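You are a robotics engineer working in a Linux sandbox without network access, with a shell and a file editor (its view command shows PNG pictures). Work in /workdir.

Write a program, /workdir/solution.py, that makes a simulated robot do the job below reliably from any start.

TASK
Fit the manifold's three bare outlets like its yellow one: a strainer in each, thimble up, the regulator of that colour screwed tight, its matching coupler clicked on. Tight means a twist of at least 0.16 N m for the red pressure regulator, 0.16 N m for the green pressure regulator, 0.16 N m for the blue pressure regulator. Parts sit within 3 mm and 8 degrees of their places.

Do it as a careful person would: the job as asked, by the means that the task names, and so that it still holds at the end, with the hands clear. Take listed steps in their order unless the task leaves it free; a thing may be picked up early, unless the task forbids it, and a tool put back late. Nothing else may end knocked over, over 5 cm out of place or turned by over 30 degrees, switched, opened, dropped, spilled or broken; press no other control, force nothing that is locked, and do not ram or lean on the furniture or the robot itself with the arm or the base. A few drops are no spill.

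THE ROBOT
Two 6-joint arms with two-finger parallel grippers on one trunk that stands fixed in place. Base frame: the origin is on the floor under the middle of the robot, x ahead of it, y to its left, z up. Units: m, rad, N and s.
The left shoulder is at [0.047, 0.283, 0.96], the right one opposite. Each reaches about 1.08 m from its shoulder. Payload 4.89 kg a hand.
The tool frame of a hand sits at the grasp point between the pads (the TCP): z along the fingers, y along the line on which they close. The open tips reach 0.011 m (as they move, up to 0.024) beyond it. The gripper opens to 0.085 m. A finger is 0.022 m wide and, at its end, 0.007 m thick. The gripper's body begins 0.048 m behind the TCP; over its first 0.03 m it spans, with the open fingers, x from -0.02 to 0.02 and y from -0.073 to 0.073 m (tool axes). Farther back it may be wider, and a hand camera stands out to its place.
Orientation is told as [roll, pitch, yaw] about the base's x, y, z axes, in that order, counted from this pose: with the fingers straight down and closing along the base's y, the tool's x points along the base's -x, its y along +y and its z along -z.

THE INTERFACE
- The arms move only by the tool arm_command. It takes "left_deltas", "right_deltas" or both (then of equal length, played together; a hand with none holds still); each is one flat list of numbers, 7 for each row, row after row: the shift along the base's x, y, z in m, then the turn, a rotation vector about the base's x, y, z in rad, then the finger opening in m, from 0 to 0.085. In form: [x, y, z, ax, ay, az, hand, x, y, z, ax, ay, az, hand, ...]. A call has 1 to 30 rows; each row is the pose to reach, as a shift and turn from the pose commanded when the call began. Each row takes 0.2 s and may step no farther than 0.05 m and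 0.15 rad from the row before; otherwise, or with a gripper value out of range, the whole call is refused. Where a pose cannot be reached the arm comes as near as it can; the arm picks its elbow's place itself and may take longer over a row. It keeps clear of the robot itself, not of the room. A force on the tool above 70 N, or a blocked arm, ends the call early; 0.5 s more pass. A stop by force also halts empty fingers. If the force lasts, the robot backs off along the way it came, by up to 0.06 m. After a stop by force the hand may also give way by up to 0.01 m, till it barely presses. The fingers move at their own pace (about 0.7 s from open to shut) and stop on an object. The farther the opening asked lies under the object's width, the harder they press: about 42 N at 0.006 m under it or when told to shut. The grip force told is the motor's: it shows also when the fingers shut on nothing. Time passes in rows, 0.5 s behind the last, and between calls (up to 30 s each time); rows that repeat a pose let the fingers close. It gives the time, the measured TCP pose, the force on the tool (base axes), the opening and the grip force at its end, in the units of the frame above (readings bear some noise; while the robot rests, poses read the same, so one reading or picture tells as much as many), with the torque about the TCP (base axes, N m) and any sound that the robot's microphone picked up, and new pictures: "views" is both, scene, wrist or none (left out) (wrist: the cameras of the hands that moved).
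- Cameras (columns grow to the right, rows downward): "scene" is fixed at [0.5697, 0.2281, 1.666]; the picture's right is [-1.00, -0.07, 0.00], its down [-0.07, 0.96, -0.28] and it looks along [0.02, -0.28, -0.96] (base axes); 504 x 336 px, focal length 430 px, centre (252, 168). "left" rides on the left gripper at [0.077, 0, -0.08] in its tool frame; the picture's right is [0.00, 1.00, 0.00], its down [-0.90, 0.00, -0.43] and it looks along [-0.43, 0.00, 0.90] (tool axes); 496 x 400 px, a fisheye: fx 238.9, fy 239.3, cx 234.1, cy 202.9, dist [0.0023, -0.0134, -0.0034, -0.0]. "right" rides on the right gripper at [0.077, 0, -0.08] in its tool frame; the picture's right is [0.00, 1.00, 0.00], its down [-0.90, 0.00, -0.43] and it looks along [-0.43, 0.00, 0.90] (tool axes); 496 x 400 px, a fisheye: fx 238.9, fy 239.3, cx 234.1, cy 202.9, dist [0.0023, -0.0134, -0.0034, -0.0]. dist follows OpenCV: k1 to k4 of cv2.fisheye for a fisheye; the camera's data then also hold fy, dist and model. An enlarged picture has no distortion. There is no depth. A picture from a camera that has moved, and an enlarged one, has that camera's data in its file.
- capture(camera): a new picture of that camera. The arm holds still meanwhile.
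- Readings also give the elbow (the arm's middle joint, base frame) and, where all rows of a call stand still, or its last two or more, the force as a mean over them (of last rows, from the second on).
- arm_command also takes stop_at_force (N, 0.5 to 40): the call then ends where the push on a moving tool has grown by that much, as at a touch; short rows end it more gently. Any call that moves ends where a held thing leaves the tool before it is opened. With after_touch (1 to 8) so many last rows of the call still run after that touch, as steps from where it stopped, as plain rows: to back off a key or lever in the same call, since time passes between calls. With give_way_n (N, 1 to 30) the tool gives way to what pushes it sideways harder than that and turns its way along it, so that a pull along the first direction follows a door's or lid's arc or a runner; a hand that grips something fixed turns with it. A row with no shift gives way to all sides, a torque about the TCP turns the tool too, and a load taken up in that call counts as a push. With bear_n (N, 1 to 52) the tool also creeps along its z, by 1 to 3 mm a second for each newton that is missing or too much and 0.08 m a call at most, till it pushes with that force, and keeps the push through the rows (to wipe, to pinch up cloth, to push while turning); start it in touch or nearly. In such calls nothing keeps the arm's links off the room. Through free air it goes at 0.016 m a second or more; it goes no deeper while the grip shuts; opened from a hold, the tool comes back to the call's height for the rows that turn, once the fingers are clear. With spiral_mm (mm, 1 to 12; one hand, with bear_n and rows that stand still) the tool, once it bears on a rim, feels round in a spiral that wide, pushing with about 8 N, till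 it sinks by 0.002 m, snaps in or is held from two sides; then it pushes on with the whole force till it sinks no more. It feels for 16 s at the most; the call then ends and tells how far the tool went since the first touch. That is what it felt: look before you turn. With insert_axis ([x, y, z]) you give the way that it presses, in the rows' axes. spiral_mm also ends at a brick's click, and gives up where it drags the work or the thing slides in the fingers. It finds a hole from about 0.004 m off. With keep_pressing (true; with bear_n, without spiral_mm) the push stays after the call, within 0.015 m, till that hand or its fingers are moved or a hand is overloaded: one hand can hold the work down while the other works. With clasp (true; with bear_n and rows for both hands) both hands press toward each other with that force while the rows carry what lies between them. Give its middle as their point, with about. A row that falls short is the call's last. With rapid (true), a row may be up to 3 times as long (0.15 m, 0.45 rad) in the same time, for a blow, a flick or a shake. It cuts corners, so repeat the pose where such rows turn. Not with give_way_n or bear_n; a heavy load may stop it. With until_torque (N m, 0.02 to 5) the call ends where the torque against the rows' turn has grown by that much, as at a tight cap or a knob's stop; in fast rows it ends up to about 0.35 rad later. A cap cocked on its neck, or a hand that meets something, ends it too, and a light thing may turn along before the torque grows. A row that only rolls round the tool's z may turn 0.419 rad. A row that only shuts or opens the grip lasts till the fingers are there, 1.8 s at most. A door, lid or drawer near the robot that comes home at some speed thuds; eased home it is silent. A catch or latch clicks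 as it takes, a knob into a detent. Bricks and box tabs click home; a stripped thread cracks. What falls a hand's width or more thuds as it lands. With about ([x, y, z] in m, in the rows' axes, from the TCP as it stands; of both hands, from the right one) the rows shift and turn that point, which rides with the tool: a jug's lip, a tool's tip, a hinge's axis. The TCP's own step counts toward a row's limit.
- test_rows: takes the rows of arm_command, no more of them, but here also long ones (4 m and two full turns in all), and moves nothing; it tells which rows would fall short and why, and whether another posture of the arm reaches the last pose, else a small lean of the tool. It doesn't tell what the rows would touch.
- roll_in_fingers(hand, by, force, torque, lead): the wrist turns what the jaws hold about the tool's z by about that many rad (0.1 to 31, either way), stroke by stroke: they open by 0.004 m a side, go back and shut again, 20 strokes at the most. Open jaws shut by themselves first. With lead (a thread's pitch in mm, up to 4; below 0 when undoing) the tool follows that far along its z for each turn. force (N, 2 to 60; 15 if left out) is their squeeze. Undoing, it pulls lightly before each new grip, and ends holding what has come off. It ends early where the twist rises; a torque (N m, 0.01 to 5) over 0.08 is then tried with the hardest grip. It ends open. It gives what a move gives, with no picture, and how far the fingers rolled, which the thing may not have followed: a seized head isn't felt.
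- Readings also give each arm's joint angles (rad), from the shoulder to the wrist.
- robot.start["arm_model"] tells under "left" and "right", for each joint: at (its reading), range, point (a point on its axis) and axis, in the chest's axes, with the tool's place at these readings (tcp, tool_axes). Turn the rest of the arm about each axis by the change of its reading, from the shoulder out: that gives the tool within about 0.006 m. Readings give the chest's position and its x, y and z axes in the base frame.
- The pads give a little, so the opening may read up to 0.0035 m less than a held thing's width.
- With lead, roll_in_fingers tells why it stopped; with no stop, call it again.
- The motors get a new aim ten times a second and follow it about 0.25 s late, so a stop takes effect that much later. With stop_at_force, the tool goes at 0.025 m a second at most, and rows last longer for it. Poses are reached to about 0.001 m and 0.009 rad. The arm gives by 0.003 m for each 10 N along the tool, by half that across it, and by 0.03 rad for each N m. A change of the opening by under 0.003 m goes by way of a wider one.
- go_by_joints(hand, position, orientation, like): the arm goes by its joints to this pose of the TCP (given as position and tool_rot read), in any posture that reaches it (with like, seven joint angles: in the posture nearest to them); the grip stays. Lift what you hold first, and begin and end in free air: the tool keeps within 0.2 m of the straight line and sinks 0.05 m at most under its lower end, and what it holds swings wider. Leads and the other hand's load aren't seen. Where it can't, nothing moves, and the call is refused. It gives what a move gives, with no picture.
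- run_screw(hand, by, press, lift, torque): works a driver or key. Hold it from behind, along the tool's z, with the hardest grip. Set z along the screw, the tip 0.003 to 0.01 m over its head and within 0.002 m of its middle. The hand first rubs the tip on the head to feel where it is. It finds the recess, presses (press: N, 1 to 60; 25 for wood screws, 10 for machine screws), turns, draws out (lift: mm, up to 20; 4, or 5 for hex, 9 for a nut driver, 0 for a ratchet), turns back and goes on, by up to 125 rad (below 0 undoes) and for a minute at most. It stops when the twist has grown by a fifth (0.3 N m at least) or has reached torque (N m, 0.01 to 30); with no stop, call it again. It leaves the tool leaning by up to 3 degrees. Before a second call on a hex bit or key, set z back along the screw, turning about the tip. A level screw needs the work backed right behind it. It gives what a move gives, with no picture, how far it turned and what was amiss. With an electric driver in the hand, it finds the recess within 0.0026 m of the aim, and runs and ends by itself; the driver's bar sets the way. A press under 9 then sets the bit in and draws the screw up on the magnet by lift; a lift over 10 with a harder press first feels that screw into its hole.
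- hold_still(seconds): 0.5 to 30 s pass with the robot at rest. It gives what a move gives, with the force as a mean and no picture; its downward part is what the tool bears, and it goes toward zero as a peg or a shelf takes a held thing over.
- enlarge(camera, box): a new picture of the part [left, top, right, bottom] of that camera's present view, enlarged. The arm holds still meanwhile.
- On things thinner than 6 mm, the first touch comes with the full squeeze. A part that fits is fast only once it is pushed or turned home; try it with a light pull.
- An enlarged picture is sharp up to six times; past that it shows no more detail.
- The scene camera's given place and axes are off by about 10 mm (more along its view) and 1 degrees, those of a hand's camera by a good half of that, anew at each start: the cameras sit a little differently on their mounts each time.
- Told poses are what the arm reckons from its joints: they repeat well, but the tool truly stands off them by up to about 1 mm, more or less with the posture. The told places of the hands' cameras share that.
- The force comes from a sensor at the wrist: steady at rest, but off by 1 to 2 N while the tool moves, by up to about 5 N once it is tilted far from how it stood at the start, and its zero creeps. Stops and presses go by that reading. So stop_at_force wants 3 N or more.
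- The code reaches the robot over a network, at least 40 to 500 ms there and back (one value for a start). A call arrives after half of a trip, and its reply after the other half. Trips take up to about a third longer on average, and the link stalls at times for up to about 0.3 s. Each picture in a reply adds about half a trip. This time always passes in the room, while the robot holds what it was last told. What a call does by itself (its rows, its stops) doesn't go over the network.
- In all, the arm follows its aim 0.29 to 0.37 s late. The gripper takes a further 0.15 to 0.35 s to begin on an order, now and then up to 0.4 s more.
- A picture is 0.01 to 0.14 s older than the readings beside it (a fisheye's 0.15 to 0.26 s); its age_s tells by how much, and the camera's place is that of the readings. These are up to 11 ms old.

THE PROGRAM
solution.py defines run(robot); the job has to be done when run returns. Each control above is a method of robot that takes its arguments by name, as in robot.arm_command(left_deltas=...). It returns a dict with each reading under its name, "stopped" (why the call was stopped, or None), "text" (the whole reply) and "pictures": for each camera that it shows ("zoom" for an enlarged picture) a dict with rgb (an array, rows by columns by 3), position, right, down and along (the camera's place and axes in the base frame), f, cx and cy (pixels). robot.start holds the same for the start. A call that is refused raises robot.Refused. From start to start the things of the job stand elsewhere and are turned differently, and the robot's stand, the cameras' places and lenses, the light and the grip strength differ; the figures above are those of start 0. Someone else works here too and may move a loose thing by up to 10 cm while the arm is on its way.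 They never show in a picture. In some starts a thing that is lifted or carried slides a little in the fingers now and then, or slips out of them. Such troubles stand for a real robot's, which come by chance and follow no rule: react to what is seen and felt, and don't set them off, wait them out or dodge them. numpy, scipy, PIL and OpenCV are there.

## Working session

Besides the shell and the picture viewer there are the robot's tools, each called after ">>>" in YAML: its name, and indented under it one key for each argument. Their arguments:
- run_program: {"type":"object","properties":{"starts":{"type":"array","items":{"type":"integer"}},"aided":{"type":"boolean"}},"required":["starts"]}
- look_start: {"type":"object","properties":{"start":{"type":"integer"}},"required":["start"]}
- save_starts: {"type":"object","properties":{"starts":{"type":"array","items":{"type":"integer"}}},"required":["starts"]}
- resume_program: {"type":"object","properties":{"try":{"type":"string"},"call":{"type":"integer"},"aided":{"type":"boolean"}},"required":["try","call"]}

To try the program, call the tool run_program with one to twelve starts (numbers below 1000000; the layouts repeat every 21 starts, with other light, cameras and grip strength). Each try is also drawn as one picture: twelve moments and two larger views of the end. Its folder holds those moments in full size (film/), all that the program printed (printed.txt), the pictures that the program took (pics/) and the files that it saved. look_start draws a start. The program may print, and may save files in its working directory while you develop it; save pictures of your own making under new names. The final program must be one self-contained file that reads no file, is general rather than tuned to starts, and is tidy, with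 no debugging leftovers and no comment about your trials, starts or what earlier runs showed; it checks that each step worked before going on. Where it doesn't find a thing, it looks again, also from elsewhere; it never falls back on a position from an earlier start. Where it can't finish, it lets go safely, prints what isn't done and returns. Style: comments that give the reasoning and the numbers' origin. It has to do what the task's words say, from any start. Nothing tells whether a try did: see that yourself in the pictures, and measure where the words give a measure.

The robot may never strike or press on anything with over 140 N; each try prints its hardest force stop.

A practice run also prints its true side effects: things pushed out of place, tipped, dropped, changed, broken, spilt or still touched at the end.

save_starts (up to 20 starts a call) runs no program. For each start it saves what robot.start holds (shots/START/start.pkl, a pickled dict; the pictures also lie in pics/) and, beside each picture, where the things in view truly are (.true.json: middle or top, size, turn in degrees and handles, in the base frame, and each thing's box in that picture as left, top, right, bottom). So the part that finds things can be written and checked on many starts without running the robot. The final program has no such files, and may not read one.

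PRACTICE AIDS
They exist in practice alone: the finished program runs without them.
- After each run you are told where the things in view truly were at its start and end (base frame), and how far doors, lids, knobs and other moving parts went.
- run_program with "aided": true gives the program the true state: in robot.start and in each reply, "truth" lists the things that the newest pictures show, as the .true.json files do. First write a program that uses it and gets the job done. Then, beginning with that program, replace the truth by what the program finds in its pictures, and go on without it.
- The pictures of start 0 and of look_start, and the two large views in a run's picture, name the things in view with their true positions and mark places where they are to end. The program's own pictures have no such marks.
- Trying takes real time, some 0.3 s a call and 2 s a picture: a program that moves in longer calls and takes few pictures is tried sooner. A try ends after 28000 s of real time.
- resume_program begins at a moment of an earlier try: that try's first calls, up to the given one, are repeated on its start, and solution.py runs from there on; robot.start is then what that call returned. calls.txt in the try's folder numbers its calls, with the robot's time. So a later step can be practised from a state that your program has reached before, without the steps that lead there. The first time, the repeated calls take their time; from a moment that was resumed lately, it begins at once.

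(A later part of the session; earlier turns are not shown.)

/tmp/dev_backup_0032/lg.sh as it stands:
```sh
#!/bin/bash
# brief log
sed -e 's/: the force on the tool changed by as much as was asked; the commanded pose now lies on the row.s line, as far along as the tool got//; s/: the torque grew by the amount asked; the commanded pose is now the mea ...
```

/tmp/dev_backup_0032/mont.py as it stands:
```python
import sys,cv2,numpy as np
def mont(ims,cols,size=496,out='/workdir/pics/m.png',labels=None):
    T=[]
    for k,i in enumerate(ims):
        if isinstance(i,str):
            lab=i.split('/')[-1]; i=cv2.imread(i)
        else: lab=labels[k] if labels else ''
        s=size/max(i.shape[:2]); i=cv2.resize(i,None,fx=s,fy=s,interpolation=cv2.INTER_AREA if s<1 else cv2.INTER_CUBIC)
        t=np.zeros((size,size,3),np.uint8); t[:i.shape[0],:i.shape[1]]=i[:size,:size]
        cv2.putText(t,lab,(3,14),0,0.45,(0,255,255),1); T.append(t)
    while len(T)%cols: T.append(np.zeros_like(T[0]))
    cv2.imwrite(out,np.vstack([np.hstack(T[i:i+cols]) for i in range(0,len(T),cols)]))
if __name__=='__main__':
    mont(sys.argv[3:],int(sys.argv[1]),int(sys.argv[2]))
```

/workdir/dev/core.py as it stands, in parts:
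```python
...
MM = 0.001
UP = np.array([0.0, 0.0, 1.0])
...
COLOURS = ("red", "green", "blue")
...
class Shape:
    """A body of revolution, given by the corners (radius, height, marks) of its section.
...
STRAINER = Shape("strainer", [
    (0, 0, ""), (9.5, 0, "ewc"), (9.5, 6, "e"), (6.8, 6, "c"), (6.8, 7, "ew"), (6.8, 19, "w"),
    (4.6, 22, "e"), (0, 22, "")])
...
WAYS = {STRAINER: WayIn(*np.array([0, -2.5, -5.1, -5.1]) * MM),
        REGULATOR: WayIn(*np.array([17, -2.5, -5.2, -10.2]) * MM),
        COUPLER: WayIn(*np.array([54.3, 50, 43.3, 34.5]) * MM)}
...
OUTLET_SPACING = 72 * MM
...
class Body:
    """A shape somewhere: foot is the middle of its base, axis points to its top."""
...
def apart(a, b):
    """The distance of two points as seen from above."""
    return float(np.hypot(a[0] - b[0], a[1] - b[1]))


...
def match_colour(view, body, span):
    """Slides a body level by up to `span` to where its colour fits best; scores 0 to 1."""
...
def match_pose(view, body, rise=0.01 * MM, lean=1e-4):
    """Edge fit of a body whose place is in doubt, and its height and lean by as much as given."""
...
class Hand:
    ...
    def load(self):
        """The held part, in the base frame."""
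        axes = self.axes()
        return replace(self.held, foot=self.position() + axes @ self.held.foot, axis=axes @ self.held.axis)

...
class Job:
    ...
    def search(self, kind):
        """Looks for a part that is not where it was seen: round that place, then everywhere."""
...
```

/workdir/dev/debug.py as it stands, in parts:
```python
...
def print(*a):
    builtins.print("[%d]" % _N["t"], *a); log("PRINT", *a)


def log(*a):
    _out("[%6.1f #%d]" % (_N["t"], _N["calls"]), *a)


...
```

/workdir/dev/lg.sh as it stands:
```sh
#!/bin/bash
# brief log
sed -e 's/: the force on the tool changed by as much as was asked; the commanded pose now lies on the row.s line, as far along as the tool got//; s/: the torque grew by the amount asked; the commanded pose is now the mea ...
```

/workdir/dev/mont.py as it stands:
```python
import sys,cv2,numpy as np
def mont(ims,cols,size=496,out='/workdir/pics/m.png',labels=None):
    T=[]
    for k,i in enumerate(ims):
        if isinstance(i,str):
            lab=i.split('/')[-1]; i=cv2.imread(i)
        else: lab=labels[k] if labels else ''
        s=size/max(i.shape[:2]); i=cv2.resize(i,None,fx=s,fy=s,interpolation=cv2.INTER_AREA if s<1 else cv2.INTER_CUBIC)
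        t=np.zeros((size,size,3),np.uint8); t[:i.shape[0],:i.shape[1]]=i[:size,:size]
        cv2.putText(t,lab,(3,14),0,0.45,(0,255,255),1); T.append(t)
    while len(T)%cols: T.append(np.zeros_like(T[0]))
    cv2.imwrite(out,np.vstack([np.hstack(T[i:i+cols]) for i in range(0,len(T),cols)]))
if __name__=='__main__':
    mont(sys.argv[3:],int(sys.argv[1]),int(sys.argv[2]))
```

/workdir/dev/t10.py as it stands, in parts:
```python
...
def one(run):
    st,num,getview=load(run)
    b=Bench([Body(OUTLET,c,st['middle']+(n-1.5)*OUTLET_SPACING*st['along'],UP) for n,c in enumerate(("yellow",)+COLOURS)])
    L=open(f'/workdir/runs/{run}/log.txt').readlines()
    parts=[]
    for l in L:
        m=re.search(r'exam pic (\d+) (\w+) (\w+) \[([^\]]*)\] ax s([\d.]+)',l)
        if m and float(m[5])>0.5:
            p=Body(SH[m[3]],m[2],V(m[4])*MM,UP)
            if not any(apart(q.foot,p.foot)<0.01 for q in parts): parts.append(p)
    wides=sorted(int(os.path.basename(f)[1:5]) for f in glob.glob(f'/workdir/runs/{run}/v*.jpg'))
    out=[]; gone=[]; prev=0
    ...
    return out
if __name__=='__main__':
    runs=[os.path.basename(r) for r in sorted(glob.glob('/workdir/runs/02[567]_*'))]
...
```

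```bash
cd /workdir; for s in 65 66; do dev/lg.sh 029_start$s | cut -c1-200 | grep -B12 "TROUBLE in review the strainer does not sit true" ; echo; done; grep -h -A1 "== review \['strainer" runs/028_*/log.txt runs/029_*/log.txt | grep "close pic" | sed -e 's/.*strainer \[[^]]*\] //' | sort -t s -k2 | awk '{print}' | grep -o "s0\.[0-9]* c0\.[0-9]*" | sort | head -20 | tr '\n' ';'
```

```text
[ 138.1 #88]    held [ 2.3879  0.     34.0589] [-0.1997 -0.     -0.9799] w 0.0131 25.3
[ 138.1 #88] == insert ['right', 'green', 0.00]
[ 140.9 #89] == check_load ['right']
[ 140.9 #90]    held [ 2.3879  0.     34.0589] [-0.1997 -0.     -0.9799] w 0.0131
[ 140.9 #91]    close pic 91 green outlet [925.  -46.4 788.6] ax s0.90 c0.94 d[ 0.  -0.4  0.2]
[ 143.3 #92]    settled [ 0.1983  0.2022  0.7995 -6.8591 -0.01    0.396 ]
[ 145.0 #93]     {'saf': 6} -> stopped in row 5 [0.92, -0.0463, 0.8171] F [-0.4, -1.2, 1.5] T [0.14, -0.07, 0.01] w 0.0131
[ 145.0 #93]    let go at red strainer [924.5 -46.4 783.3] ax s0.91 F [-0.4 -1.2  1.5]
[ 146.8 #94] == review ['strainer', 'green']
[ 149.1 #96]    close pic 96 red strainer [929.1 -46.6 783.3] ax[-0.15  0.    0.99] s0.53 c0.86 d[ 4.1 -0.6  0. ]
[ 153.3 #98]    close pic 98 red strainer [926.8 -44.2 783.3] ax[-0.07 -0.08  0.99] s0.60 c0.87 d[1.8 1.8 0. ]
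[ 157.9 #100]    close pic 100 red strainer [926.2 -46.4 783.3] ax[-0.06  0.01  1.  ] s0.52 c0.90 d[ 1.2 -0.5  0. ]
[ 157.9 #100] TROUBLE in review the strainer does not sit true

[ 131.4 #95] == check_load ['left']
[ 131.4 #96]    held [-5.1833 -0.     34.1744] [-0.0978  0.     -0.9952] w 0.0132
[ 131.4 #97]    close pic 97 green outlet [724.5 -96.3 787.6] ax s0.87 c0.94 d[0.  0.2 0.1]
[ 140.7 #102]    settled [ 0.0278  0.1327  0.0999 -0.     -0.0005  6.3528]
[ 142.3 #103]     {'saf': 6} -> stopped in row 5 [0.7164, -0.0961, 0.8182] F [1.0, 0.4, 0.0] T [0.0, 0.03, 0.01] w 0.0132
[ 143.6 #104]     {'saf': 6} -> stopped in row 3 [0.7169, -0.0962, 0.8174] F [0.9, 0.9, 0.2] T [-0.06, 0.09, 0.0] w 0.0132
[ 148.5 #105]     {'bear_n': 8, 'spiral_mm': 4, 'insert_axis': [0, 0, -1]} -> stopped in row 3: it sank and bears again, or is held from two sides; the commanded pose is now the measured one [0.72, -0
[ 148.5 #105]    let go at red strainer [728.2 -96.3 783.5] ax s0.79 F [2.21 1.32 7.4 ]
[ 150.1 #106] == review ['strainer', 'green']
[ 152.3 #108]    close pic 108 red strainer [726.3 -96.1 782.4] ax[ 0.12 -0.    0.99] s0.68 c0.89 d[1.8 0.5 0. ]
[ 155.1 #110]    close pic 110 red strainer [724.6 -96.3 782.4] ax[ 0.17 -0.    0.99] s0.63 c0.87 d[0.1 0.2 0.1]
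[ 159.6 #112]    close pic 112 red strainer [724.3 -97.1 782.4] ax[ 0.13 -0.01  0.99] s0.49 c0.79 d[-0.2 -0.6  0. ]
[ 159.6 #112] TROUBLE in review the strainer does not sit true
--
[ 172.6 #119] == insert ['left', 'green', 0.13]
[ 174.6 #120] == check_load ['left']
[ 174.6 #121]    held [ 0.3919  0.     33.1857] [-0.0231 -0.     -0.9997] w 0.0132
[ 174.6 #122]    close pic 122 green outlet [724.6 -96.1 787.7] ax s0.85 c0.93 d[0.1 0.4 0.2]
[ 182.0 #126]    settled [-0.1714  0.2233  0.4825  5.2276 -1.4151 -0.6373]
[ 183.6 #127]     {'saf': 6} -> stopped in row 5 [0.7255, -0.0962, 0.8166] F [1.0, 1.5, -0.4] T [-0.09, -0.07, 0.0] w 0.0132
[ 184.9 #128]     {'saf': 6} -> stopped in row 3 [0.7264, -0.0957, 0.8148] F [2.5, 1.2, -1.2] T [-0.06, -0.02, 0.02] w 0.0132
[ 184.9 #128]    let go at red strainer [726.9 -95.9 783.1] ax s0.68 F [ 2.5  1.2 -1.2]
[ 186.7 #129] == review ['strainer', 'green']
[ 188.9 #131]    close pic 131 red strainer [725.2 -95.5 782.4] ax[0.16 0.04 0.99] s0.73 c0.92 d[0.7 1.  0. ]
[ 191.1 #133]    close pic 133 red strainer [724.6 -95.8 782.4] ax[ 0.04 -0.05  1.  ] s0.59 c0.88 d[0.1 0.7 0. ]
[ 195.6 #135]    close pic 135 red strainer [724.1 -97.3 782.4] ax[0.13 0.03 0.99] s0.45 c0.77 d[-0.3 -0.8  0. ]
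[ 195.6 #135] TROUBLE in review the strainer does not sit true

s0.00 c0.00;s0.00 c0.00;s0.00 c0.00;s0.00 c0.00;s0.47 c0.89;s0.51 c0.85;s0.52 c0.85;s0.52 c0.85;s0.52 c0.90;s0.53 c0.76;s0.53 c0.86;s0.54 c0.86;s0.54 c0.87;s0.54 c0.87;s0.58 c0.75;s0.62 c0.85;s0.65 c0.80;s0.65 c0.83;s0.66 c0.85;s0.67 c0.85;
```

```bash
cd /workdir/runs; python3 ../dev/mont.py 3 500 029_start65/v0096_*.jpg 029_start65/v0098_*.jpg 029_start65/v0100_*.jpg 029_start66/v0108_*.jpg 029_start66/v0110_*.jpg 029_start66/v0112_*.jpg 029_start66/v0131_*.jpg 029_start66/v0133_*.jpg 029_start66/v0135_*.jpg; cd ..; dev/lg.sh 029_start65 | cut -c1-200 | grep -A22 "TROUBLE in review the strainer does not sit true"; dev/lg.sh 029_start66 | cut -c1-200 | sed -n '/^\[ 195.6 #135\] TROUBLE in review/,+32p';  dev/lg.sh 029_start66 | cut -c1-200 | grep -B8 '^\[ 131.4 #95\]'
```

```text
[ 157.9 #100] TROUBLE in review the strainer does not sit true
[ 157.9 #100] TROUBLE in fit the strainer does not sit true
[ 157.9 #100] PRINT The strainer for the green outlet: the strainer does not sit true.
[ 157.9 #100] == recover
[ 160.2 #101] === FIT red strainer [812.5 296.7 721.3] ax s0.80 -> red left cost 2.2 h8 tilt 0.30 aside 0 yaws 0.00 0.13
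[ 165.1 #102] == pick ['red strainer [812.5 296.7 721.3] ax s0.80', 'left cost 2.2 h8 tilt 0.30 aside 0 yaws 0.00 0.13']
[ 168.8 #104] look left gc(853,-184); rc(769,-26); bc(886,-35); br(939,174); gr(872,198); rs(813,297); rr(746,95); rs(722,-88); rs(927,-44)
[ 168.8 #105]    close pic 105 red strainer [812.4 296.4 721.3] ax s0.90 c0.94 d[-0.1 -0.2  0. ]
[ 173.5 #107]     {'saf': 6} -> None [0.8051, 0.2961, 0.755] F [-0.45, -0.86, -0.1] T [0.1, -0.04, 0.03] w 0.0232
[ 175.3 #108]    held [ 3.6552  0.     35.0982] [-0.3012  0.     -0.9535] w 0.0131 25.8
[ 175.3 #108] == insert ['left', 'red', 0.13]
[ 180.0 #109] == check_load ['left']
[ 180.0 #110]    held [ 3.6552  0.     35.0982] [-0.3012  0.     -0.9535] w 0.0131
[ 180.0 #111]    close pic 111 red outlet [924.7  25.6 788.7] ax s0.89 c0.97 d[-0.1 -0.5  0.3]
[ 189.9 #116]    settled [ 0.0481  0.2984  0.3002 -0.1301  0.9882  3.6933]
[ 191.6 #117]     {'saf': 6} -> stopped in row 5 [0.918, 0.0241, 0.8166] F [-0.4, -0.4, 0.7] T [0.06, -0.07, 0.03] w 0.0131
[ 191.6 #117]    let go at red strainer [925.4  25.3 783.1] ax s0.80 F [-0.4 -0.4  0.7]
[ 193.4 #118] == review ['strainer', 'red']
[ 195.7 #120]    close pic 120 red strainer [924.7  25.1 783.3] ax[0.03 0.   1.  ] s0.58 c0.75 d[-0.1 -0.9  0. ]
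[ 195.7 #120] === FIT red strainer [926.8 -44.2 783.3] ax[-0.07 -0.08  0.99] s0.60 -> green right cost 6.0 h8 tilt 0.20 aside 6 yaws 0.00 0.00
[ 201.5 #121] == pick ['red strainer [926.8 -44.2 783.3] ax[-0.07 -0.08  0.99] s0.60', 'right cost 6.0 h8 tilt 0.20 aside 6 yaws 0.00 0.00']
[ 206.2 #123] look right gc(853,-184); rc(769,-26); bc(886,-35); br(939,174); gr(872,198); rr(746,95); rs(722,-88); rs(927,-44)
[ 206.2 #124]    close pic 124 red strainer [926.8 -44.2 783.3] ax[-0.07 -0.08  0.99] s0.00 c0.00 d[0. 0. 0.]
[ 195.6 #135] TROUBLE in review the strainer does not sit true
[ 195.6 #135] TROUBLE in fit the strainer does not sit true
[ 195.6 #135] PRINT The strainer for the green outlet: the strainer does not sit true.
[ 195.6 #135] == recover
[ 197.8 #136] === FIT red strainer [725.2 -95.5 782.4] ax[0.16 0.04 0.99] s0.73 -> green left cost 3.6 h8 tilt -0.10 aside 0 yaws -0.00 0.13
[ 197.8 #136] == pick ['red strainer [725.2 -95.5 782.4] ax[0.16 0.04 0.99] s0.73', 'left cost 3.6 h8 tilt -0.10 aside 0 yaws -0.00 0.13']
[ 202.3 #139]    exam pic 139 blue coupler [634.  -19.4 720.5] ax s0.55 c0.71 d[ 0.3 -0.3  0. ] | blue regulator [634.3 -19.2 720.5] ax s0.08 c0.43 d[ 1.5  7.5 -0. ]
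[ 202.3 #139] look left rr(604,-145); gr(585,-29); gc(584,-232); br(763,-91); rc(762,240); rs(725,-95); bc(634,-19)
[ 202.3 #140]    close pic 140 red strainer [725.2 -95.5 782.4] ax[0.16 0.04 0.99] s0.00 c0.00 d[0. 0. 0.]
[ 202.3 #140] TROUBLE in pick something new stands by the part
[ 202.3 #140] TROUBLE in pick something new stands by the part
[ 202.3 #140] TROUBLE in fit something new stands by the part
[ 202.3 #140] PRINT The strainer for the green outlet: something new stands by the part.
[ 202.3 #140] == recover
[ 205.4 #141] === FIT red strainer [725.2 -95.5 782.4] ax[0.16 0.04 0.99] s0.73 -> green left cost 3.6 h8 tilt -0.10 aside 0 yaws -0.00 0.13
[ 205.4 #141] == pick ['red strainer [725.2 -95.5 782.4] ax[0.16 0.04 0.99] s0.73', 'left cost 3.6 h8 tilt -0.10 aside 0 yaws -0.00 0.13']
[ 207.7 #143] look left rr(604,-145); gr(585,-29); gc(584,-232); br(763,-91); rc(762,240); rs(725,-95); bc(634,-19)
[ 207.7 #144]    close pic 144 red strainer [725.2 -95.5 782.4] ax[0.16 0.04 0.99] s0.00 c0.00 d[0. 0. 0.]
[ 212.3 #146]     {'saf': 6} -> None [0.7292, -0.0949, 0.8131] F [-0.1, 0.12, 0.06] T [-0.02, -0.02, 0.01] w 0.024
[ 214.1 #147]    held [ 0.6127  0.     32.4904] [-0.0603  0.     -0.9982] w 0.0135 21.7
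[ 214.1 #147] == insert ['left', 'green', 0.13]
[ 216.1 #148] == check_load ['left']
[ 216.1 #149]    held [ 0.7408  0.     34.4582] [-0.0603  0.     -0.9982] w 0.0135
[ 216.1 #150]    close pic 150 green outlet [724.5 -96.2 787.5] ax s0.86 c0.94 d[0.1 0.3 0. ]
[ 218.2 #151]    settled [ 0.0206  0.2579 -0.3633 -0.6131  4.5779 -5.7475]
[ 220.0 #152]     {'saf': 6} -> stopped in row 6 [0.7241, -0.0958, 0.8136] F [1.02, 0.93, 4.57] T [0.01, 0.02, 0.02] w 0.0135
[ 220.0 #152]    let go at red strainer [725.6 -96.  780.6] ax s0.56 F [1.02 0.93 4.57]
[ 221.8 #153] == review ['strainer', 'green']
[ 223.6 #155]    close pic 155 red strainer [727.4 -95.5 782.4] ax[-0.1  -0.02  0.99] s0.52 c0.85 d[2.9 1.  0. ]
[ 225.7 #157]    close pic 157 red strainer [724.3 -96.6 782.4] ax[0.01 0.01 1.  ] s0.76 c0.91 d[-0.2 -0.1  0. ]
[ 225.7 #157] === FIT green regulator [585.2 -28.7 720.5] ax s0.77 -> green left cost 0.0 h18 tilt 0.00 aside 0 yaws -0.00 -0.00
[ 225.7 #157] == review ['strainer', 'green']
[ 228.4 #159]    close pic 159 red strainer [726.3 -94.9 782.4] ax[-0.07 -0.05  1.  ] s0.54 c0.87 d[1.8 1.6 0. ]
[ 118.3 #88]    close pic 88 red strainer [725.  -24.1 782.4] ax[ 0.03 -0.01  1.  ] s0.76 c0.90 d[0.5 0.4 0. ]
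[ 118.3 #88] === FIT red strainer [ 697.  -187.7  720.5] ax s0.79 -> green left cost 5.0 h8 tilt 0.10 aside 6 yaws -0.00 -0.00
[ 118.3 #88] == pick ['red strainer [ 697.  -187.7  720.5] ax s0.79', 'left cost 5.0 h8 tilt 0.10 aside 6 yaws -0.00 -0.00']
[ 122.1 #90] look left rr(604,-145); gr(585,-29); gc(584,-232); bc(678,-65); rs(697,-188); br(763,-91); rc(762,240)
[ 122.1 #91]    close pic 91 red strainer [ 697.  -187.6  720.5] ax s0.81 c0.94 d[-0.   0.1 -0. ]
[ 126.7 #93]     {'saf': 6} -> None [0.6886, -0.1871, 0.7524] F [0.66, 0.27, 0.31] T [-0.02, 0.06, 0.02] w 0.024
[ 128.4 #94]    held [-5.1833 -0.     34.1744] [-0.0978  0.     -0.9952] w 0.0132 22.2
[ 128.4 #94] == insert ['left', 'green', -0.00]
[ 131.4 #95] == check_load ['left']
```

View /workdir/pics/m.png

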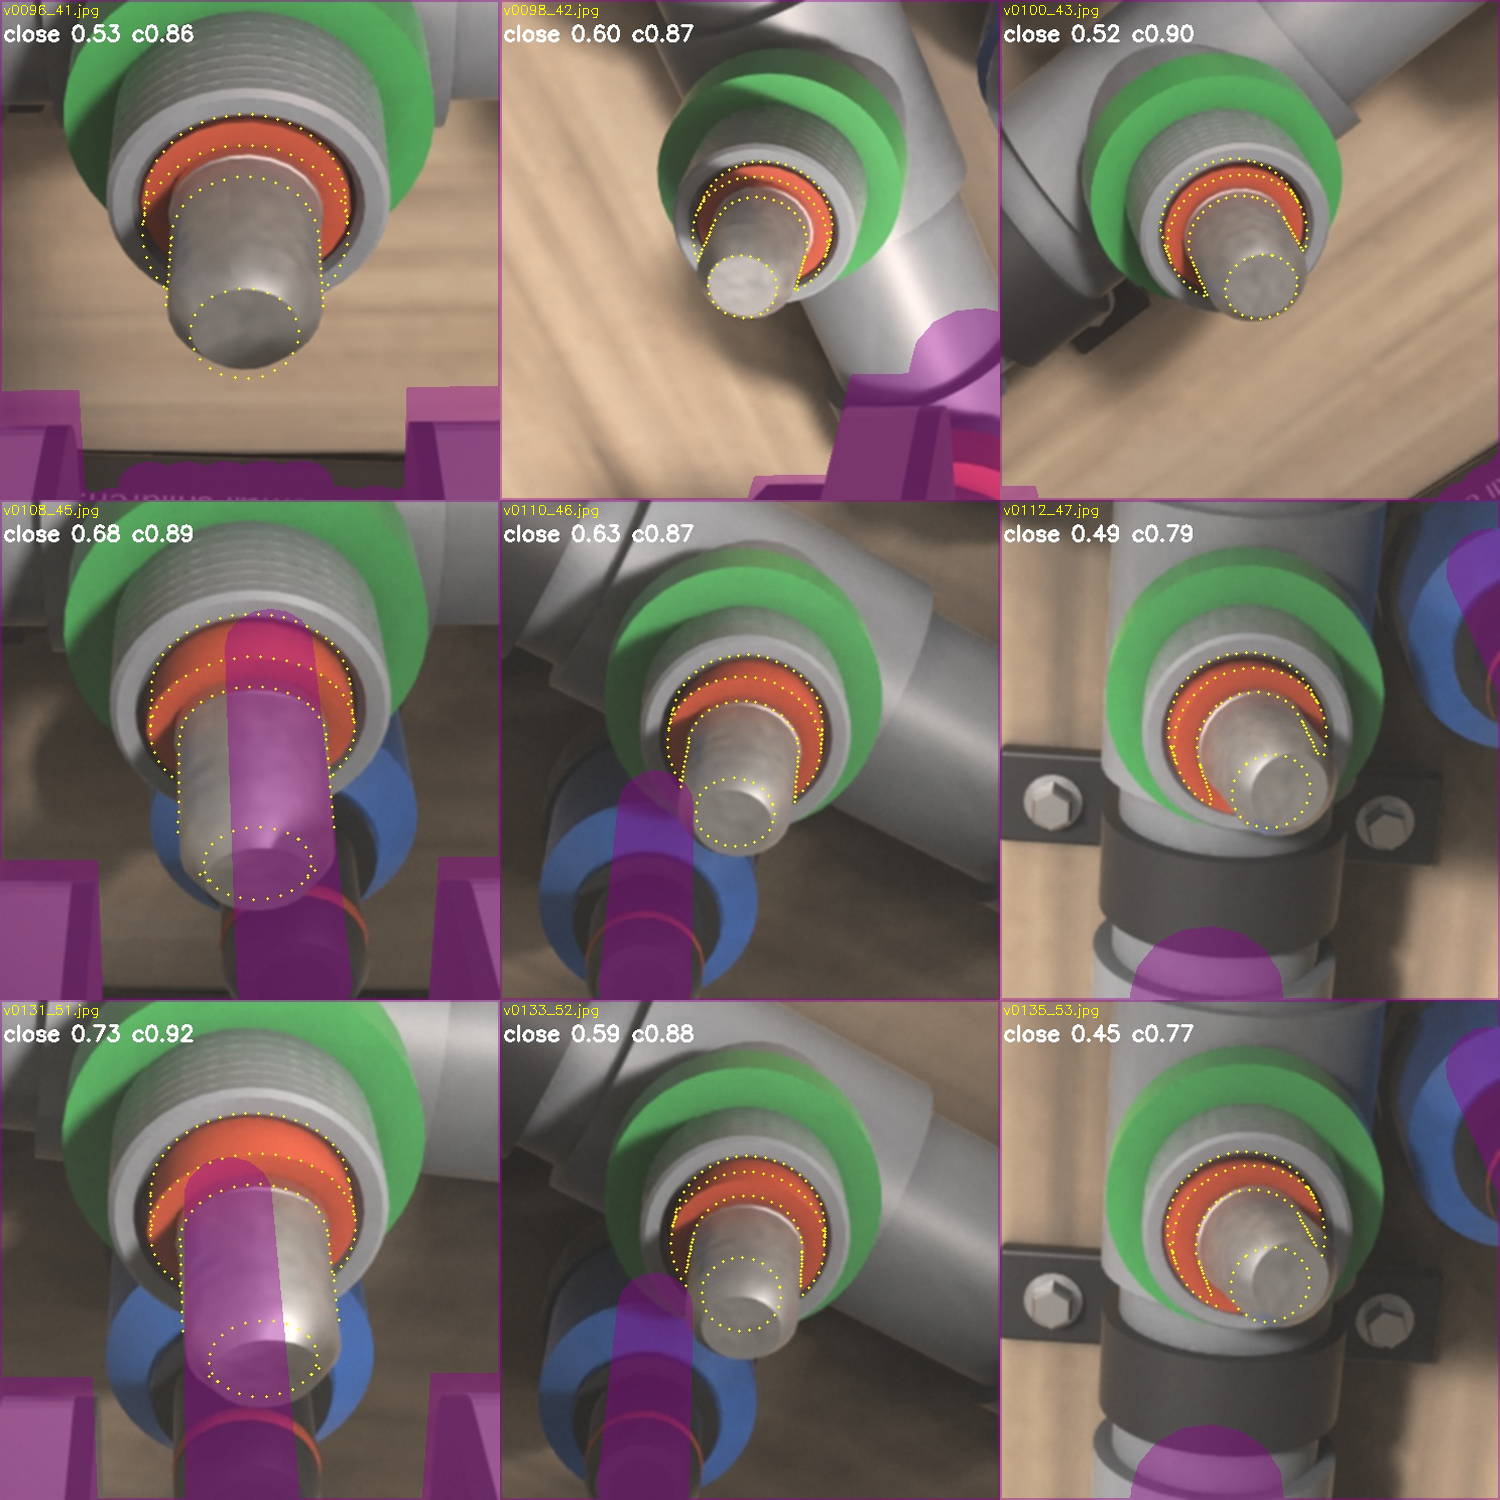

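```bash
cd /workdir/dev; cat > t14.py <<'EOF'
from t10 import *
import core
SEATED = Shape("strainer", [(0, 5.2, ""), (9.5, 5.2, "wc"), (9.5, 6, "e"), (6.8, 6, "c"), (6.8, 7, "ew"), (6.8, 19, "w"), (4.6, 22, "e"), (0, 22, "")])
def two(view,body,span,**d):
    g=match_colour(view,body,span)
    if g.score<0.3: return replace(body,score=0.0)
    f=max((match_pose(view,s,**d) for s in (g,body)),key=lambda p:p.score)
    return replace(f,score=f.score*g.score)
def one(run):
    st,num,gv=load(run); out=[]
    L=open(f'/workdir/runs/{run}/log.txt').readlines(); side='left'; col=None
    for l in L:
        m=re.search(r"=== FIT .* -> \w+ (left|right)|== insert \['(left|right)",l)
        if m: side=m[1] or m[2]
        m=re.search(r"== review \['strainer', '(\w+)",l)
        if m: col=m[1]; continue
        m=re.search(r"close pic (\d+) red strainer",l)
        if m and col:
            v,f=gv(int(m[1]),side)
            foot=st['middle']+(COLOURS.index(col)-0.5)*OUTLET_SPACING*st['along']+WAYS[STRAINER].home*UP
            r=[]
            for fn,sh in ((match,STRAINER),(two,STRAINER),(match,SEATED),(two,SEATED)):
                s=fn(v,Body(sh,'red',foot,UP),5*MM,lean=0.05)
                r.append((s.score,apart(s.foot,foot)/MM,np.degrees(np.arccos(min(1,s.axis[2])))))
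            out.append((run,int(m[1]),r))
        elif '==' in l: col=None
    return out
if __name__=='__main__':
    runs=[os.path.basename(r) for r in sorted(glob.glob('/workdir/runs/02[6789]_*'))]
    with Pool(2) as P: res=sum(P.map(one,runs),[])
    np.set_printoptions(suppress=True,linewidth=200)
    A=np.array([r[2] for r in res]); ok=A[:,:,0].max(1)>0.42
    print(len(A),ok.sum())
    for k in range(4): print(k,np.percentile(A[ok,k],[1,5,50,95,99],axis=0).T.round(2).tolist(),(A[ok,k,1]>2.5).sum(),(A[ok,k,2]>7).sum())
    for r,a in zip(res,A):
        if a[:,0].max()>0.42 and (a[1:,1].max()>2.2 or a[1:,2].max()>6 or a[3,0]<0.45): print(r[:2],a.round(2).tolist())
EOF
OMP_NUM_THREADS=1 python3 t14.py
```

```text
multiprocessing.pool.RemoteTraceback: 
"""
Traceback (most recent call last):
  File "/workdir/dev/t14.py", line 10, in one
    st,num,gv=load(run); out=[]
              ~~~~^^^^^
  File "/workdir/dev/t10.py", line 13, in load
    s0=pickle.load(open('/workdir/shots/%s/start.pkl'%run.split('start')[1],'rb'))
                   ~~~~^^^^^^^^^^^^^^^^^^^^^^^^^^^^^^^^^^^^^^^^^^^^^^^^^^^^^^^^^^
FileNotFoundError: [Errno 2] No such file or directory: '/workdir/shots/61/start.pkl'
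"""

The above exception was the direct cause of the following exception:

Traceback (most recent call last):
  File "/workdir/dev/t14.py", line 30, in <module>
    with Pool(2) as P: res=sum(P.map(one,runs),[])
                               ~~~~~^^^^^^^^^^
FileNotFoundError: [Errno 2] No such file or directory: '/workdir/shots/61/start.pkl'
```

```bash
cd /workdir; dev/lg.sh 029_start61 | sed -n '/^\[ 50[0-9].* review/,/^\[ 59[0-9]/p' | grep -v "^right\|^chest\|^time_s\|left_wrist\|left_finger\|exam pic\|^left joints\|TROUBLE in [rf]" | cut -c1-520 | head -90; dev/lg.sh 029_start61 | grep -B7 "met something" | cut -c1-200 | head -60
```

```text
[ 504.7 #330] PRINT The regulator for the green outlet: no regulator stands on the outlet.
[ 504.7 #330] == recover
[ 507.0 #331] == search [(<<run_path>.Shape object at 0x7f7f536e11d0>, 'red')]
[ 510.3 #334] look left rc(842,303); br(718,29); gc(783,18); bc(667,107)
[ 510.3 #338] look left rc(842,303); br(718,29); gc(783,18); bc(667,107); gr(923,124); rr(911,-7)
[ 510.3 #338] PRINT relay green regulator [922.9 123.8 738.6] ax[ 0.36 -0.93 -0.05] s0.72
[ 510.3 #338] == relay ['green regulator [922.9 123.8 738.6] ax[ 0.36 -0.93 -0.05] s0.72']
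[ 510.3 #338] == pick ['green regulator [922.9 123.8 738.6] ax[ 0.36 -0.93 -0.05] s0.72', 'left cost 11.2 h32 tilt 0.20 aside 6 yaws 0.37 0.37']
[ 518.3 #340] look left rc(842,303); br(718,29); gc(783,18); bc(667,107); gr(923,124); rr(911,-7)
[ 518.3 #341]    close pic 341 green regulator [923.  124.1 738.6] ax[ 0.36 -0.93 -0.05] s0.66 c0.96 d[0.1 0.3 0. ]
[ 522.1 #343] GO FAILED from Pose(position=array([0.9247, 0.0902, 0.8387]), yaw=0.37, tilt=0.19) goals (Pose(position=array([0.9247, 0.0901, 0.79  ]), yaw=0.37, tilt=0.2),) now Pose(position=array([0.9261, 0.0877, 0.7999]), yaw=0.37, tilt=0.20) time_s: 522.1
left_position: [0.9261, 0.0877, 0.7999]
left_tool_rot: [-0.016, -0.204, 0.375]
left_force: [5.6, -11.0, 33.3]
left_mean force: [5.46, -10.26, 32.54]
left_width: 0.0763
left_joint angles: [0.25, 1.222, 0.0, 0.572, 1.967, 1.677, 0.614]
left_elbow: [0.445, 0.3151, 1.105]
[ 522.1 #343] TROUBLE in pick the left hand did not get there (out of reach)
[ 522.1 #343] TROUBLE in pick the left hand did not get there (out of reach)
[ 522.1 #343] PRINT The regulator for the green outlet: the left hand did not get there (out of reach).
[ 522.1 #343] == recover
[ 529.7 #344] PRINT relay red regulator [910.7  -7.5 738.4] ax[ 0.03 -1.   -0.05] s0.56
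[ 529.7 #344] == relay ['red regulator [910.7  -7.5 738.4] ax[ 0.03 -1.   -0.05] s0.56']
[ 529.7 #344] == pick ['red regulator [910.7  -7.5 738.4] ax[ 0.03 -1.   -0.05] s0.56', 'right cost 7.5 h32 tilt 0.20 aside 0 yaws 0.03 0.03']
[ 535.1 #345] GO FAILED from Pose(position=array([0.9256, 0.0906, 0.8107]), yaw=0.36, tilt=0.20) goals (Pose(position=array([0.9256, 0.0906, 0.9162]), yaw=0.36, tilt=0.20), Pose(position=array([0.45, 0.45, 1.1 ]), yaw=0.0, tilt=0.0)) now Pose(position=array([0.4469, 0.4525, 1.0666]), yaw=0.00, tilt=-0.00) time_s: 535.1
left_position: [0.4469, 0.4525, 1.0666]
left_tool_rot: [0.018, 0.004, 0.002]
left_force: [0.2, 0.9, 0.5]
left_mean force: [-0.69, 1.22, 0.58]
left_width: 0.0851
left_joint angles: [-0.424, -0.293, 0.0, 2.014, 1.724, 1.588, -0.422]
left_elbow: [-0.0489, 0.363, 1.3672]
[ 535.1 #345] TROUBLE in pick the left hand did not get there (out of reach)
[ 535.1 #345] TROUBLE in pick the left hand did not get there (out of reach)
[ 535.1 #345] PRINT The regulator for the red outlet: the left hand did not get there (out of reach).
[ 535.1 #345] == recover
[ 536.6 #346] PRINT relay green regulator [923.  124.1 738.6] ax[ 0.36 -0.93 -0.05] s0.72
[ 536.6 #346] == relay ['green regulator [923.  124.1 738.6] ax[ 0.36 -0.93 -0.05] s0.72']
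[ 536.6 #346] == pick ['green regulator [923.  124.1 738.6] ax[ 0.36 -0.93 -0.05] s0.72', 'left cost 11.2 h32 tilt 0.20 aside 6 yaws 0.37 0.37']
[ 541.8 #348] look left rc(842,303); br(718,29); gc(783,18); bc(667,107); gr(923,124); rr(911,-7)
[ 541.8 #349]    close pic 349 green regulator [922.1 129.2 738.6] ax[ 0.36 -0.93 -0.05] s0.16 c0.84 d[-0.9  5.2 -0. ]
[ 545.8 #351] GO FAILED from Pose(position=array([0.9243, 0.0905, 0.8382]), yaw=0.37, tilt=0.20) goals (Pose(position=array([0.9247, 0.0901, 0.79  ]), yaw=0.37, tilt=0.2),) now Pose(position=array([0.9265, 0.0867, 0.7997]), yaw=0.37, tilt=0.20) time_s: 545.8
left_position: [0.9265, 0.0867, 0.7997]
left_tool_rot: [-0.019, -0.204, 0.377]
left_force: [7.6, -15.1, 32.4]
left_mean force: [7.28, -13.95, 32.2]
left_width: 0.0763
left_joint angles: [0.248, 1.222, 0.0, 0.574, 1.972, 1.674, 0.614]
left_elbow: [0.4451, 0.3148, 1.1058]
[ 545.8 #351] TROUBLE in pick the left hand did not get there (out of reach)
[ 545.8 #351] TROUBLE in pick the left hand did not get there (out of reach)
[ 545.8 #351] PRINT The regulator for the green outlet: the left hand did not get there (out of reach).
[ 545.8 #351] == recover
[ 553.4 #352] PRINT relay red regulator [910.7  -7.5 738.4] ax[ 0.03 -1.   -0.05] s0.56
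[ 553.4 #352] == relay ['red regulator [910.7  -7.5 738.4] ax[ 0.03 -1.   -0.05] s0.56']
[ 553.4 #352] == pick ['red regulator [910.7  -7.5 738.4] ax[ 0.03 -1.   -0.05] s0.56', 'right cost 7.5 h32 tilt 0.20 aside 0 yaws 0.03 0.03']
[ 558.7 #353] GO FAILED from Pose(position=array([0.9259, 0.0895, 0.8095]), yaw=0.36, tilt=0.20) goals (Pose(position=array([0.9259, 0.0895, 0.9162]), yaw=0.36, tilt=0.20), Pose(position=array([0.45, 0.45, 1.1 ]), yaw=0.0, tilt=0.0)) now Pose(position=array([0.4469, 0.4553, 1.0676]), yaw=-0.00, tilt=-0.01) time_s: 558.7
left_position: [0.4469, 0.4553, 1.0676]
left_tool_rot: [0.058, 0.011, -0.002]
left_force: [-0.1, 0.7, 0.7]
left_mean force: [-0.98, 1.1, 0.61]
left_width: 0.0851
left_joint angles: [-0.405, -0.288, 0.0, 2.012, 1.737, 1.628, -0.407]
left_elbow: [-0.0492, 0.3662, 1.367]
[ 558.7 #353] TROUBLE in pick the left hand did not get there (out of reach)
[ 558.7 #353] TROUBLE in pick the left hand did not get there (out of reach)
[ 558.7 #353] PRINT The regulator for the red outlet: the left hand did not get there (out of reach).
[ 558.7 #353] == recover
[ 560.3 #354] PRINT relay green regulator [923.  124.1 738.6] ax[ 0.36 -0.93 -0.05] s0.72
[ 560.3 #354] == relay ['green regulator [923.  124.1 738.6] ax[ 0.36 -0.93 -0.05] s0.72']
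[ 560.3 #354] == pick ['green regulator [923.  124.1 738.6] ax[ 0.36 -0.93 -0.05] s0.72', 'left cost 11.2 h32 tilt 0.20 aside 6 yaws 0.37 0.37']
[ 565.5 #356] look left rc(842,303); br(718,29); gc(783,18); bc(667,107); gr(923,124); rr(911,-7)
[ 565.5 #357]    close pic 357 green regulator [922.8 129.3 738.6] ax[ 0.36 -0.93 -0.05] s0.07 c0.51 d[-0.2  5.2  0. ]
[ 570.1 #359]     {} -> stopped in row 3: the force on the tool passed its limit at 70 N (the readings are from after the stop); the commanded pose is now the measured one [0.9266, 0.0883, 0.8046] F [4.45, -12.14, 32.53] T [-0.29, 0.07, -0.1] w 0.0779 ['stops so far: 1, the hardest at 70 N']
[ 570.1 #359] GO FAILED from Pose(position=array([0.9248, 0.0901, 0.8392]), yaw=0.37, tilt=0.20) goals (Pose(position=array([0.9247, 0.0901, 0.79  ]), yaw=0.37, tilt=0.2),) now Pose(position=array([0.9266, 0.0883, 0.8046]), yaw=0.36, tilt=0.20) time_s: 570.1
left_position: [0.9266, 0.0883, 0.8046]
left_tool_rot: [-0.031, -0.204, 0.374]
left_force: [-2.3, 3.9, 8.8]
left_mean force: [4.45, -12.14, 32.53]
left_width: 0.0779
left_joint angles: [0.244, 1.206, 0.0, 0.593, 1.984, 1.663, 0.606]
left_elbow: [0.4441, 0.3168, 1.1109]
stops so far: 1, the hardest at 70 N
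stopped in row 3: the force on the tool passed its limit at 70 N (the readings are from after the stop); the commanded pose is now the measured one
[ 570.1 #359] TROUBLE in pick the left hand did not get there (stopped in row 3: the force on the tool passed its limit at 70 N (the readings are from after the stop); the commanded pose is now the measured one)
[ 570.1 #359] TROUBLE in pick the left hand did not get there (stopped in row 3: the force on the tool passed its limit at 70 N (the readings are from after the stop); the commanded pose is now the measured one)
[ 570.1 #359] PRINT The regulator for the green outlet: the left hand did not get there (stopped in row 3: the force on the tool passed its limit at 70 N (the readings are from after the stop); the commanded pose is now the measured one).
[ 570.1 #359] == recover
[ 572.8 #360] PRINT relay red regulator [910.7  -7.5 738.4] ax[ 0.03 -1.   -0.05] s0.56
[ 149.8 #101]    exam pic 101 red strainer [1103.3 -205.8  731.9] ax[-0.89 -0.1  -0.44] s0.10 c0.52 d[2.  2.6 0.8] | red strainer [1101.6 -204.9  731.4] ax[-0.92 -0.24 -0.3 ] s0.09 c0.52 d[1.4 1.1 0.3
[ 149.8 #101] look right rc(842,303); br(718,29); gc(783,18); bc(667,107); gr(860,62); rr(869,-115); rs(944,-158)
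[ 149.8 #101] === FIT red strainer [ 944.1 -158.4  720.5] ax s0.79 -> blue right cost 2.1 h8 tilt 0.40 aside 0 yaws 0.00 0.00
[ 149.8 #101] == pick ['red strainer [ 944.1 -158.4  720.5] ax s0.79', 'right cost 2.1 h8 tilt 0.40 aside 0 yaws 0.00 0.00']
[ 155.6 #103] look right rc(842,303); br(718,29); gc(783,18); bc(667,107); gr(860,62); rr(869,-115); rs(944,-158)
[ 155.6 #104]    close pic 104 red strainer [ 944.5 -158.   720.5] ax s0.81 c0.94 d[0.4 0.3 0. ]
[ 159.7 #106]     {'saf': 6} -> stopped in row 5 [0.9357, -0.1582, 0.7692] F [-0.8, -1.2, -0.2] T [0.13, -0.09, 0.0] w 0.0232
[ 159.7 #106] TROUBLE in pick the fingers met something on the way down
[ 159.7 #106] TROUBLE in pick the fingers met something on the way down
[ 159.7 #106] TROUBLE in fit the fingers met something on the way down
[ 159.7 #106] PRINT The strainer for the blue outlet: the fingers met something on the way down.
--
[ 164.3 #118]    exam pic 118 red strainer [1194.2 -225.4  731.6] ax[ 0.7   0.62 -0.35] s0.26 c0.55 d[6.6 2.1 0.5] | red strainer [1188.5 -224.1  728.6] ax[ 0.87 -0.05  0.49] s0.21 c0.56 d[ 2.9  1.  -
[ 164.3 #118] look right rc(842,303); br(718,29); gc(783,18); bc(667,107); gr(860,62); rr(869,-115); rs(944,-159)
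[ 164.3 #118] === FIT red strainer [ 943.9 -158.5  720.5] ax s0.77 -> blue right cost 2.1 h8 tilt 0.40 aside 0 yaws 0.00 0.00
[ 164.3 #118] == pick ['red strainer [ 943.9 -158.5  720.5] ax s0.77', 'right cost 2.1 h8 tilt 0.40 aside 0 yaws 0.00 0.00']
[ 176.7 #120] look right rc(842,303); br(718,29); gc(783,18); bc(667,107); gr(860,62); rr(869,-115); rs(944,-159)
[ 176.7 #121]    close pic 121 red strainer [ 944.1 -157.8  720.5] ax s0.83 c0.94 d[0.2 0.7 0. ]
[ 181.2 #123]     {'saf': 6} -> stopped in row 6 [0.9355, -0.1589, 0.7654] F [-0.9, -1.1, 0.0] T [0.13, -0.11, 0.01] w 0.0232
[ 181.2 #123] TROUBLE in pick the fingers met something on the way down
[ 181.2 #123] TROUBLE in pick the fingers met something on the way down
[ 181.2 #123] TROUBLE in fit the fingers met something on the way down
[ 181.2 #123] PRINT The strainer for the blue outlet: the fingers met something on the way down.
--
[ 185.6 #135]    exam pic 135 red strainer [1196.3 -218.1  731.2] ax[ 0.24 -0.94 -0.25] s0.24 c0.56 d[8.6 4.  0.2] | red strainer [1195.6 -224.4  731. ] ax[ 0.48  0.86 -0.2 ] s0.23 c0.58 d[ 8.8  3.9 -
[ 185.6 #135] look right rc(842,303); br(718,29); gc(783,18); bc(667,107); gr(860,62); rr(869,-115); rs(944,-159)
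[ 185.6 #135] === FIT red strainer [ 943.9 -158.6  720.5] ax s0.78 -> blue right cost 2.1 h8 tilt 0.40 aside 0 yaws 0.00 0.00
[ 185.6 #135] == pick ['red strainer [ 943.9 -158.6  720.5] ax s0.78', 'right cost 2.1 h8 tilt 0.40 aside 0 yaws 0.00 0.00']
[ 197.9 #137] look right rc(842,303); br(718,29); gc(783,18); bc(667,107); gr(860,62); rr(869,-115); rs(944,-159)
[ 197.9 #138]    close pic 138 red strainer [ 944.4 -157.9  720.5] ax s0.81 c0.94 d[0.5 0.6 0. ]
[ 202.7 #140]     {'saf': 6} -> stopped in row 7 [0.9366, -0.1592, 0.7587] F [-1.24, -3.99, 5.35] T [0.14, -0.08, 0.01] w 0.0236
[ 202.7 #140] TROUBLE in pick the fingers met something on the way down
[ 202.7 #140] TROUBLE in pick the fingers met something on the way down
[ 202.7 #140] TROUBLE in fit the fingers met something on the way down
[ 202.7 #140] PRINT The strainer for the blue outlet: the fingers met something on the way down.
--
[ 207.2 #152]    exam pic 152 red strainer [1196.6 -217.7  731.3] ax[ 0.26 -0.92 -0.29] s0.29 c0.58 d[7.8 3.7 0.3] | red strainer [1195.9 -224.   731. ] ax[ 0.48  0.85 -0.2 ] s0.24 c0.60 d[ 7.   3.7 -
[ 207.2 #152] look right rc(842,303); br(718,29); gc(783,18); bc(667,107); gr(860,62); rr(869,-115); rs(944,-159)
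[ 207.2 #152] === FIT red strainer [ 944.  -158.5  720.5] ax s0.78 -> blue right cost 2.1 h8 tilt 0.40 aside 0 yaws 0.00 0.00
[ 207.2 #152] == pick ['red strainer [ 944.  -158.5  720.5] ax s0.78', 'right cost 2.1 h8 tilt 0.40 aside 0 yaws 0.00 0.00']
[ 219.6 #154] look right rc(842,303); br(718,29); gc(783,18); bc(667,107); gr(860,62); rr(869,-115); rs(944,-159)
[ 219.6 #155]    close pic 155 red strainer [ 944.4 -158.1  720.5] ax s0.81 c0.94 d[0.4 0.5 0. ]
[ 224.0 #157]     {'saf': 6} -> stopped in row 6 [0.9355, -0.1583, 0.7611] F [-0.5, -1.0, 0.0] T [0.11, -0.08, -0.02] w 0.0236
[ 224.0 #157] TROUBLE in pick the fingers met something on the way down
[ 224.0 #157] TROUBLE in pick the fingers met something on the way down
[ 224.0 #157] TROUBLE in fit the fingers met something on the way down
[ 224.0 #157] PRINT The strainer for the blue outlet: the fingers met something on the way down.
```

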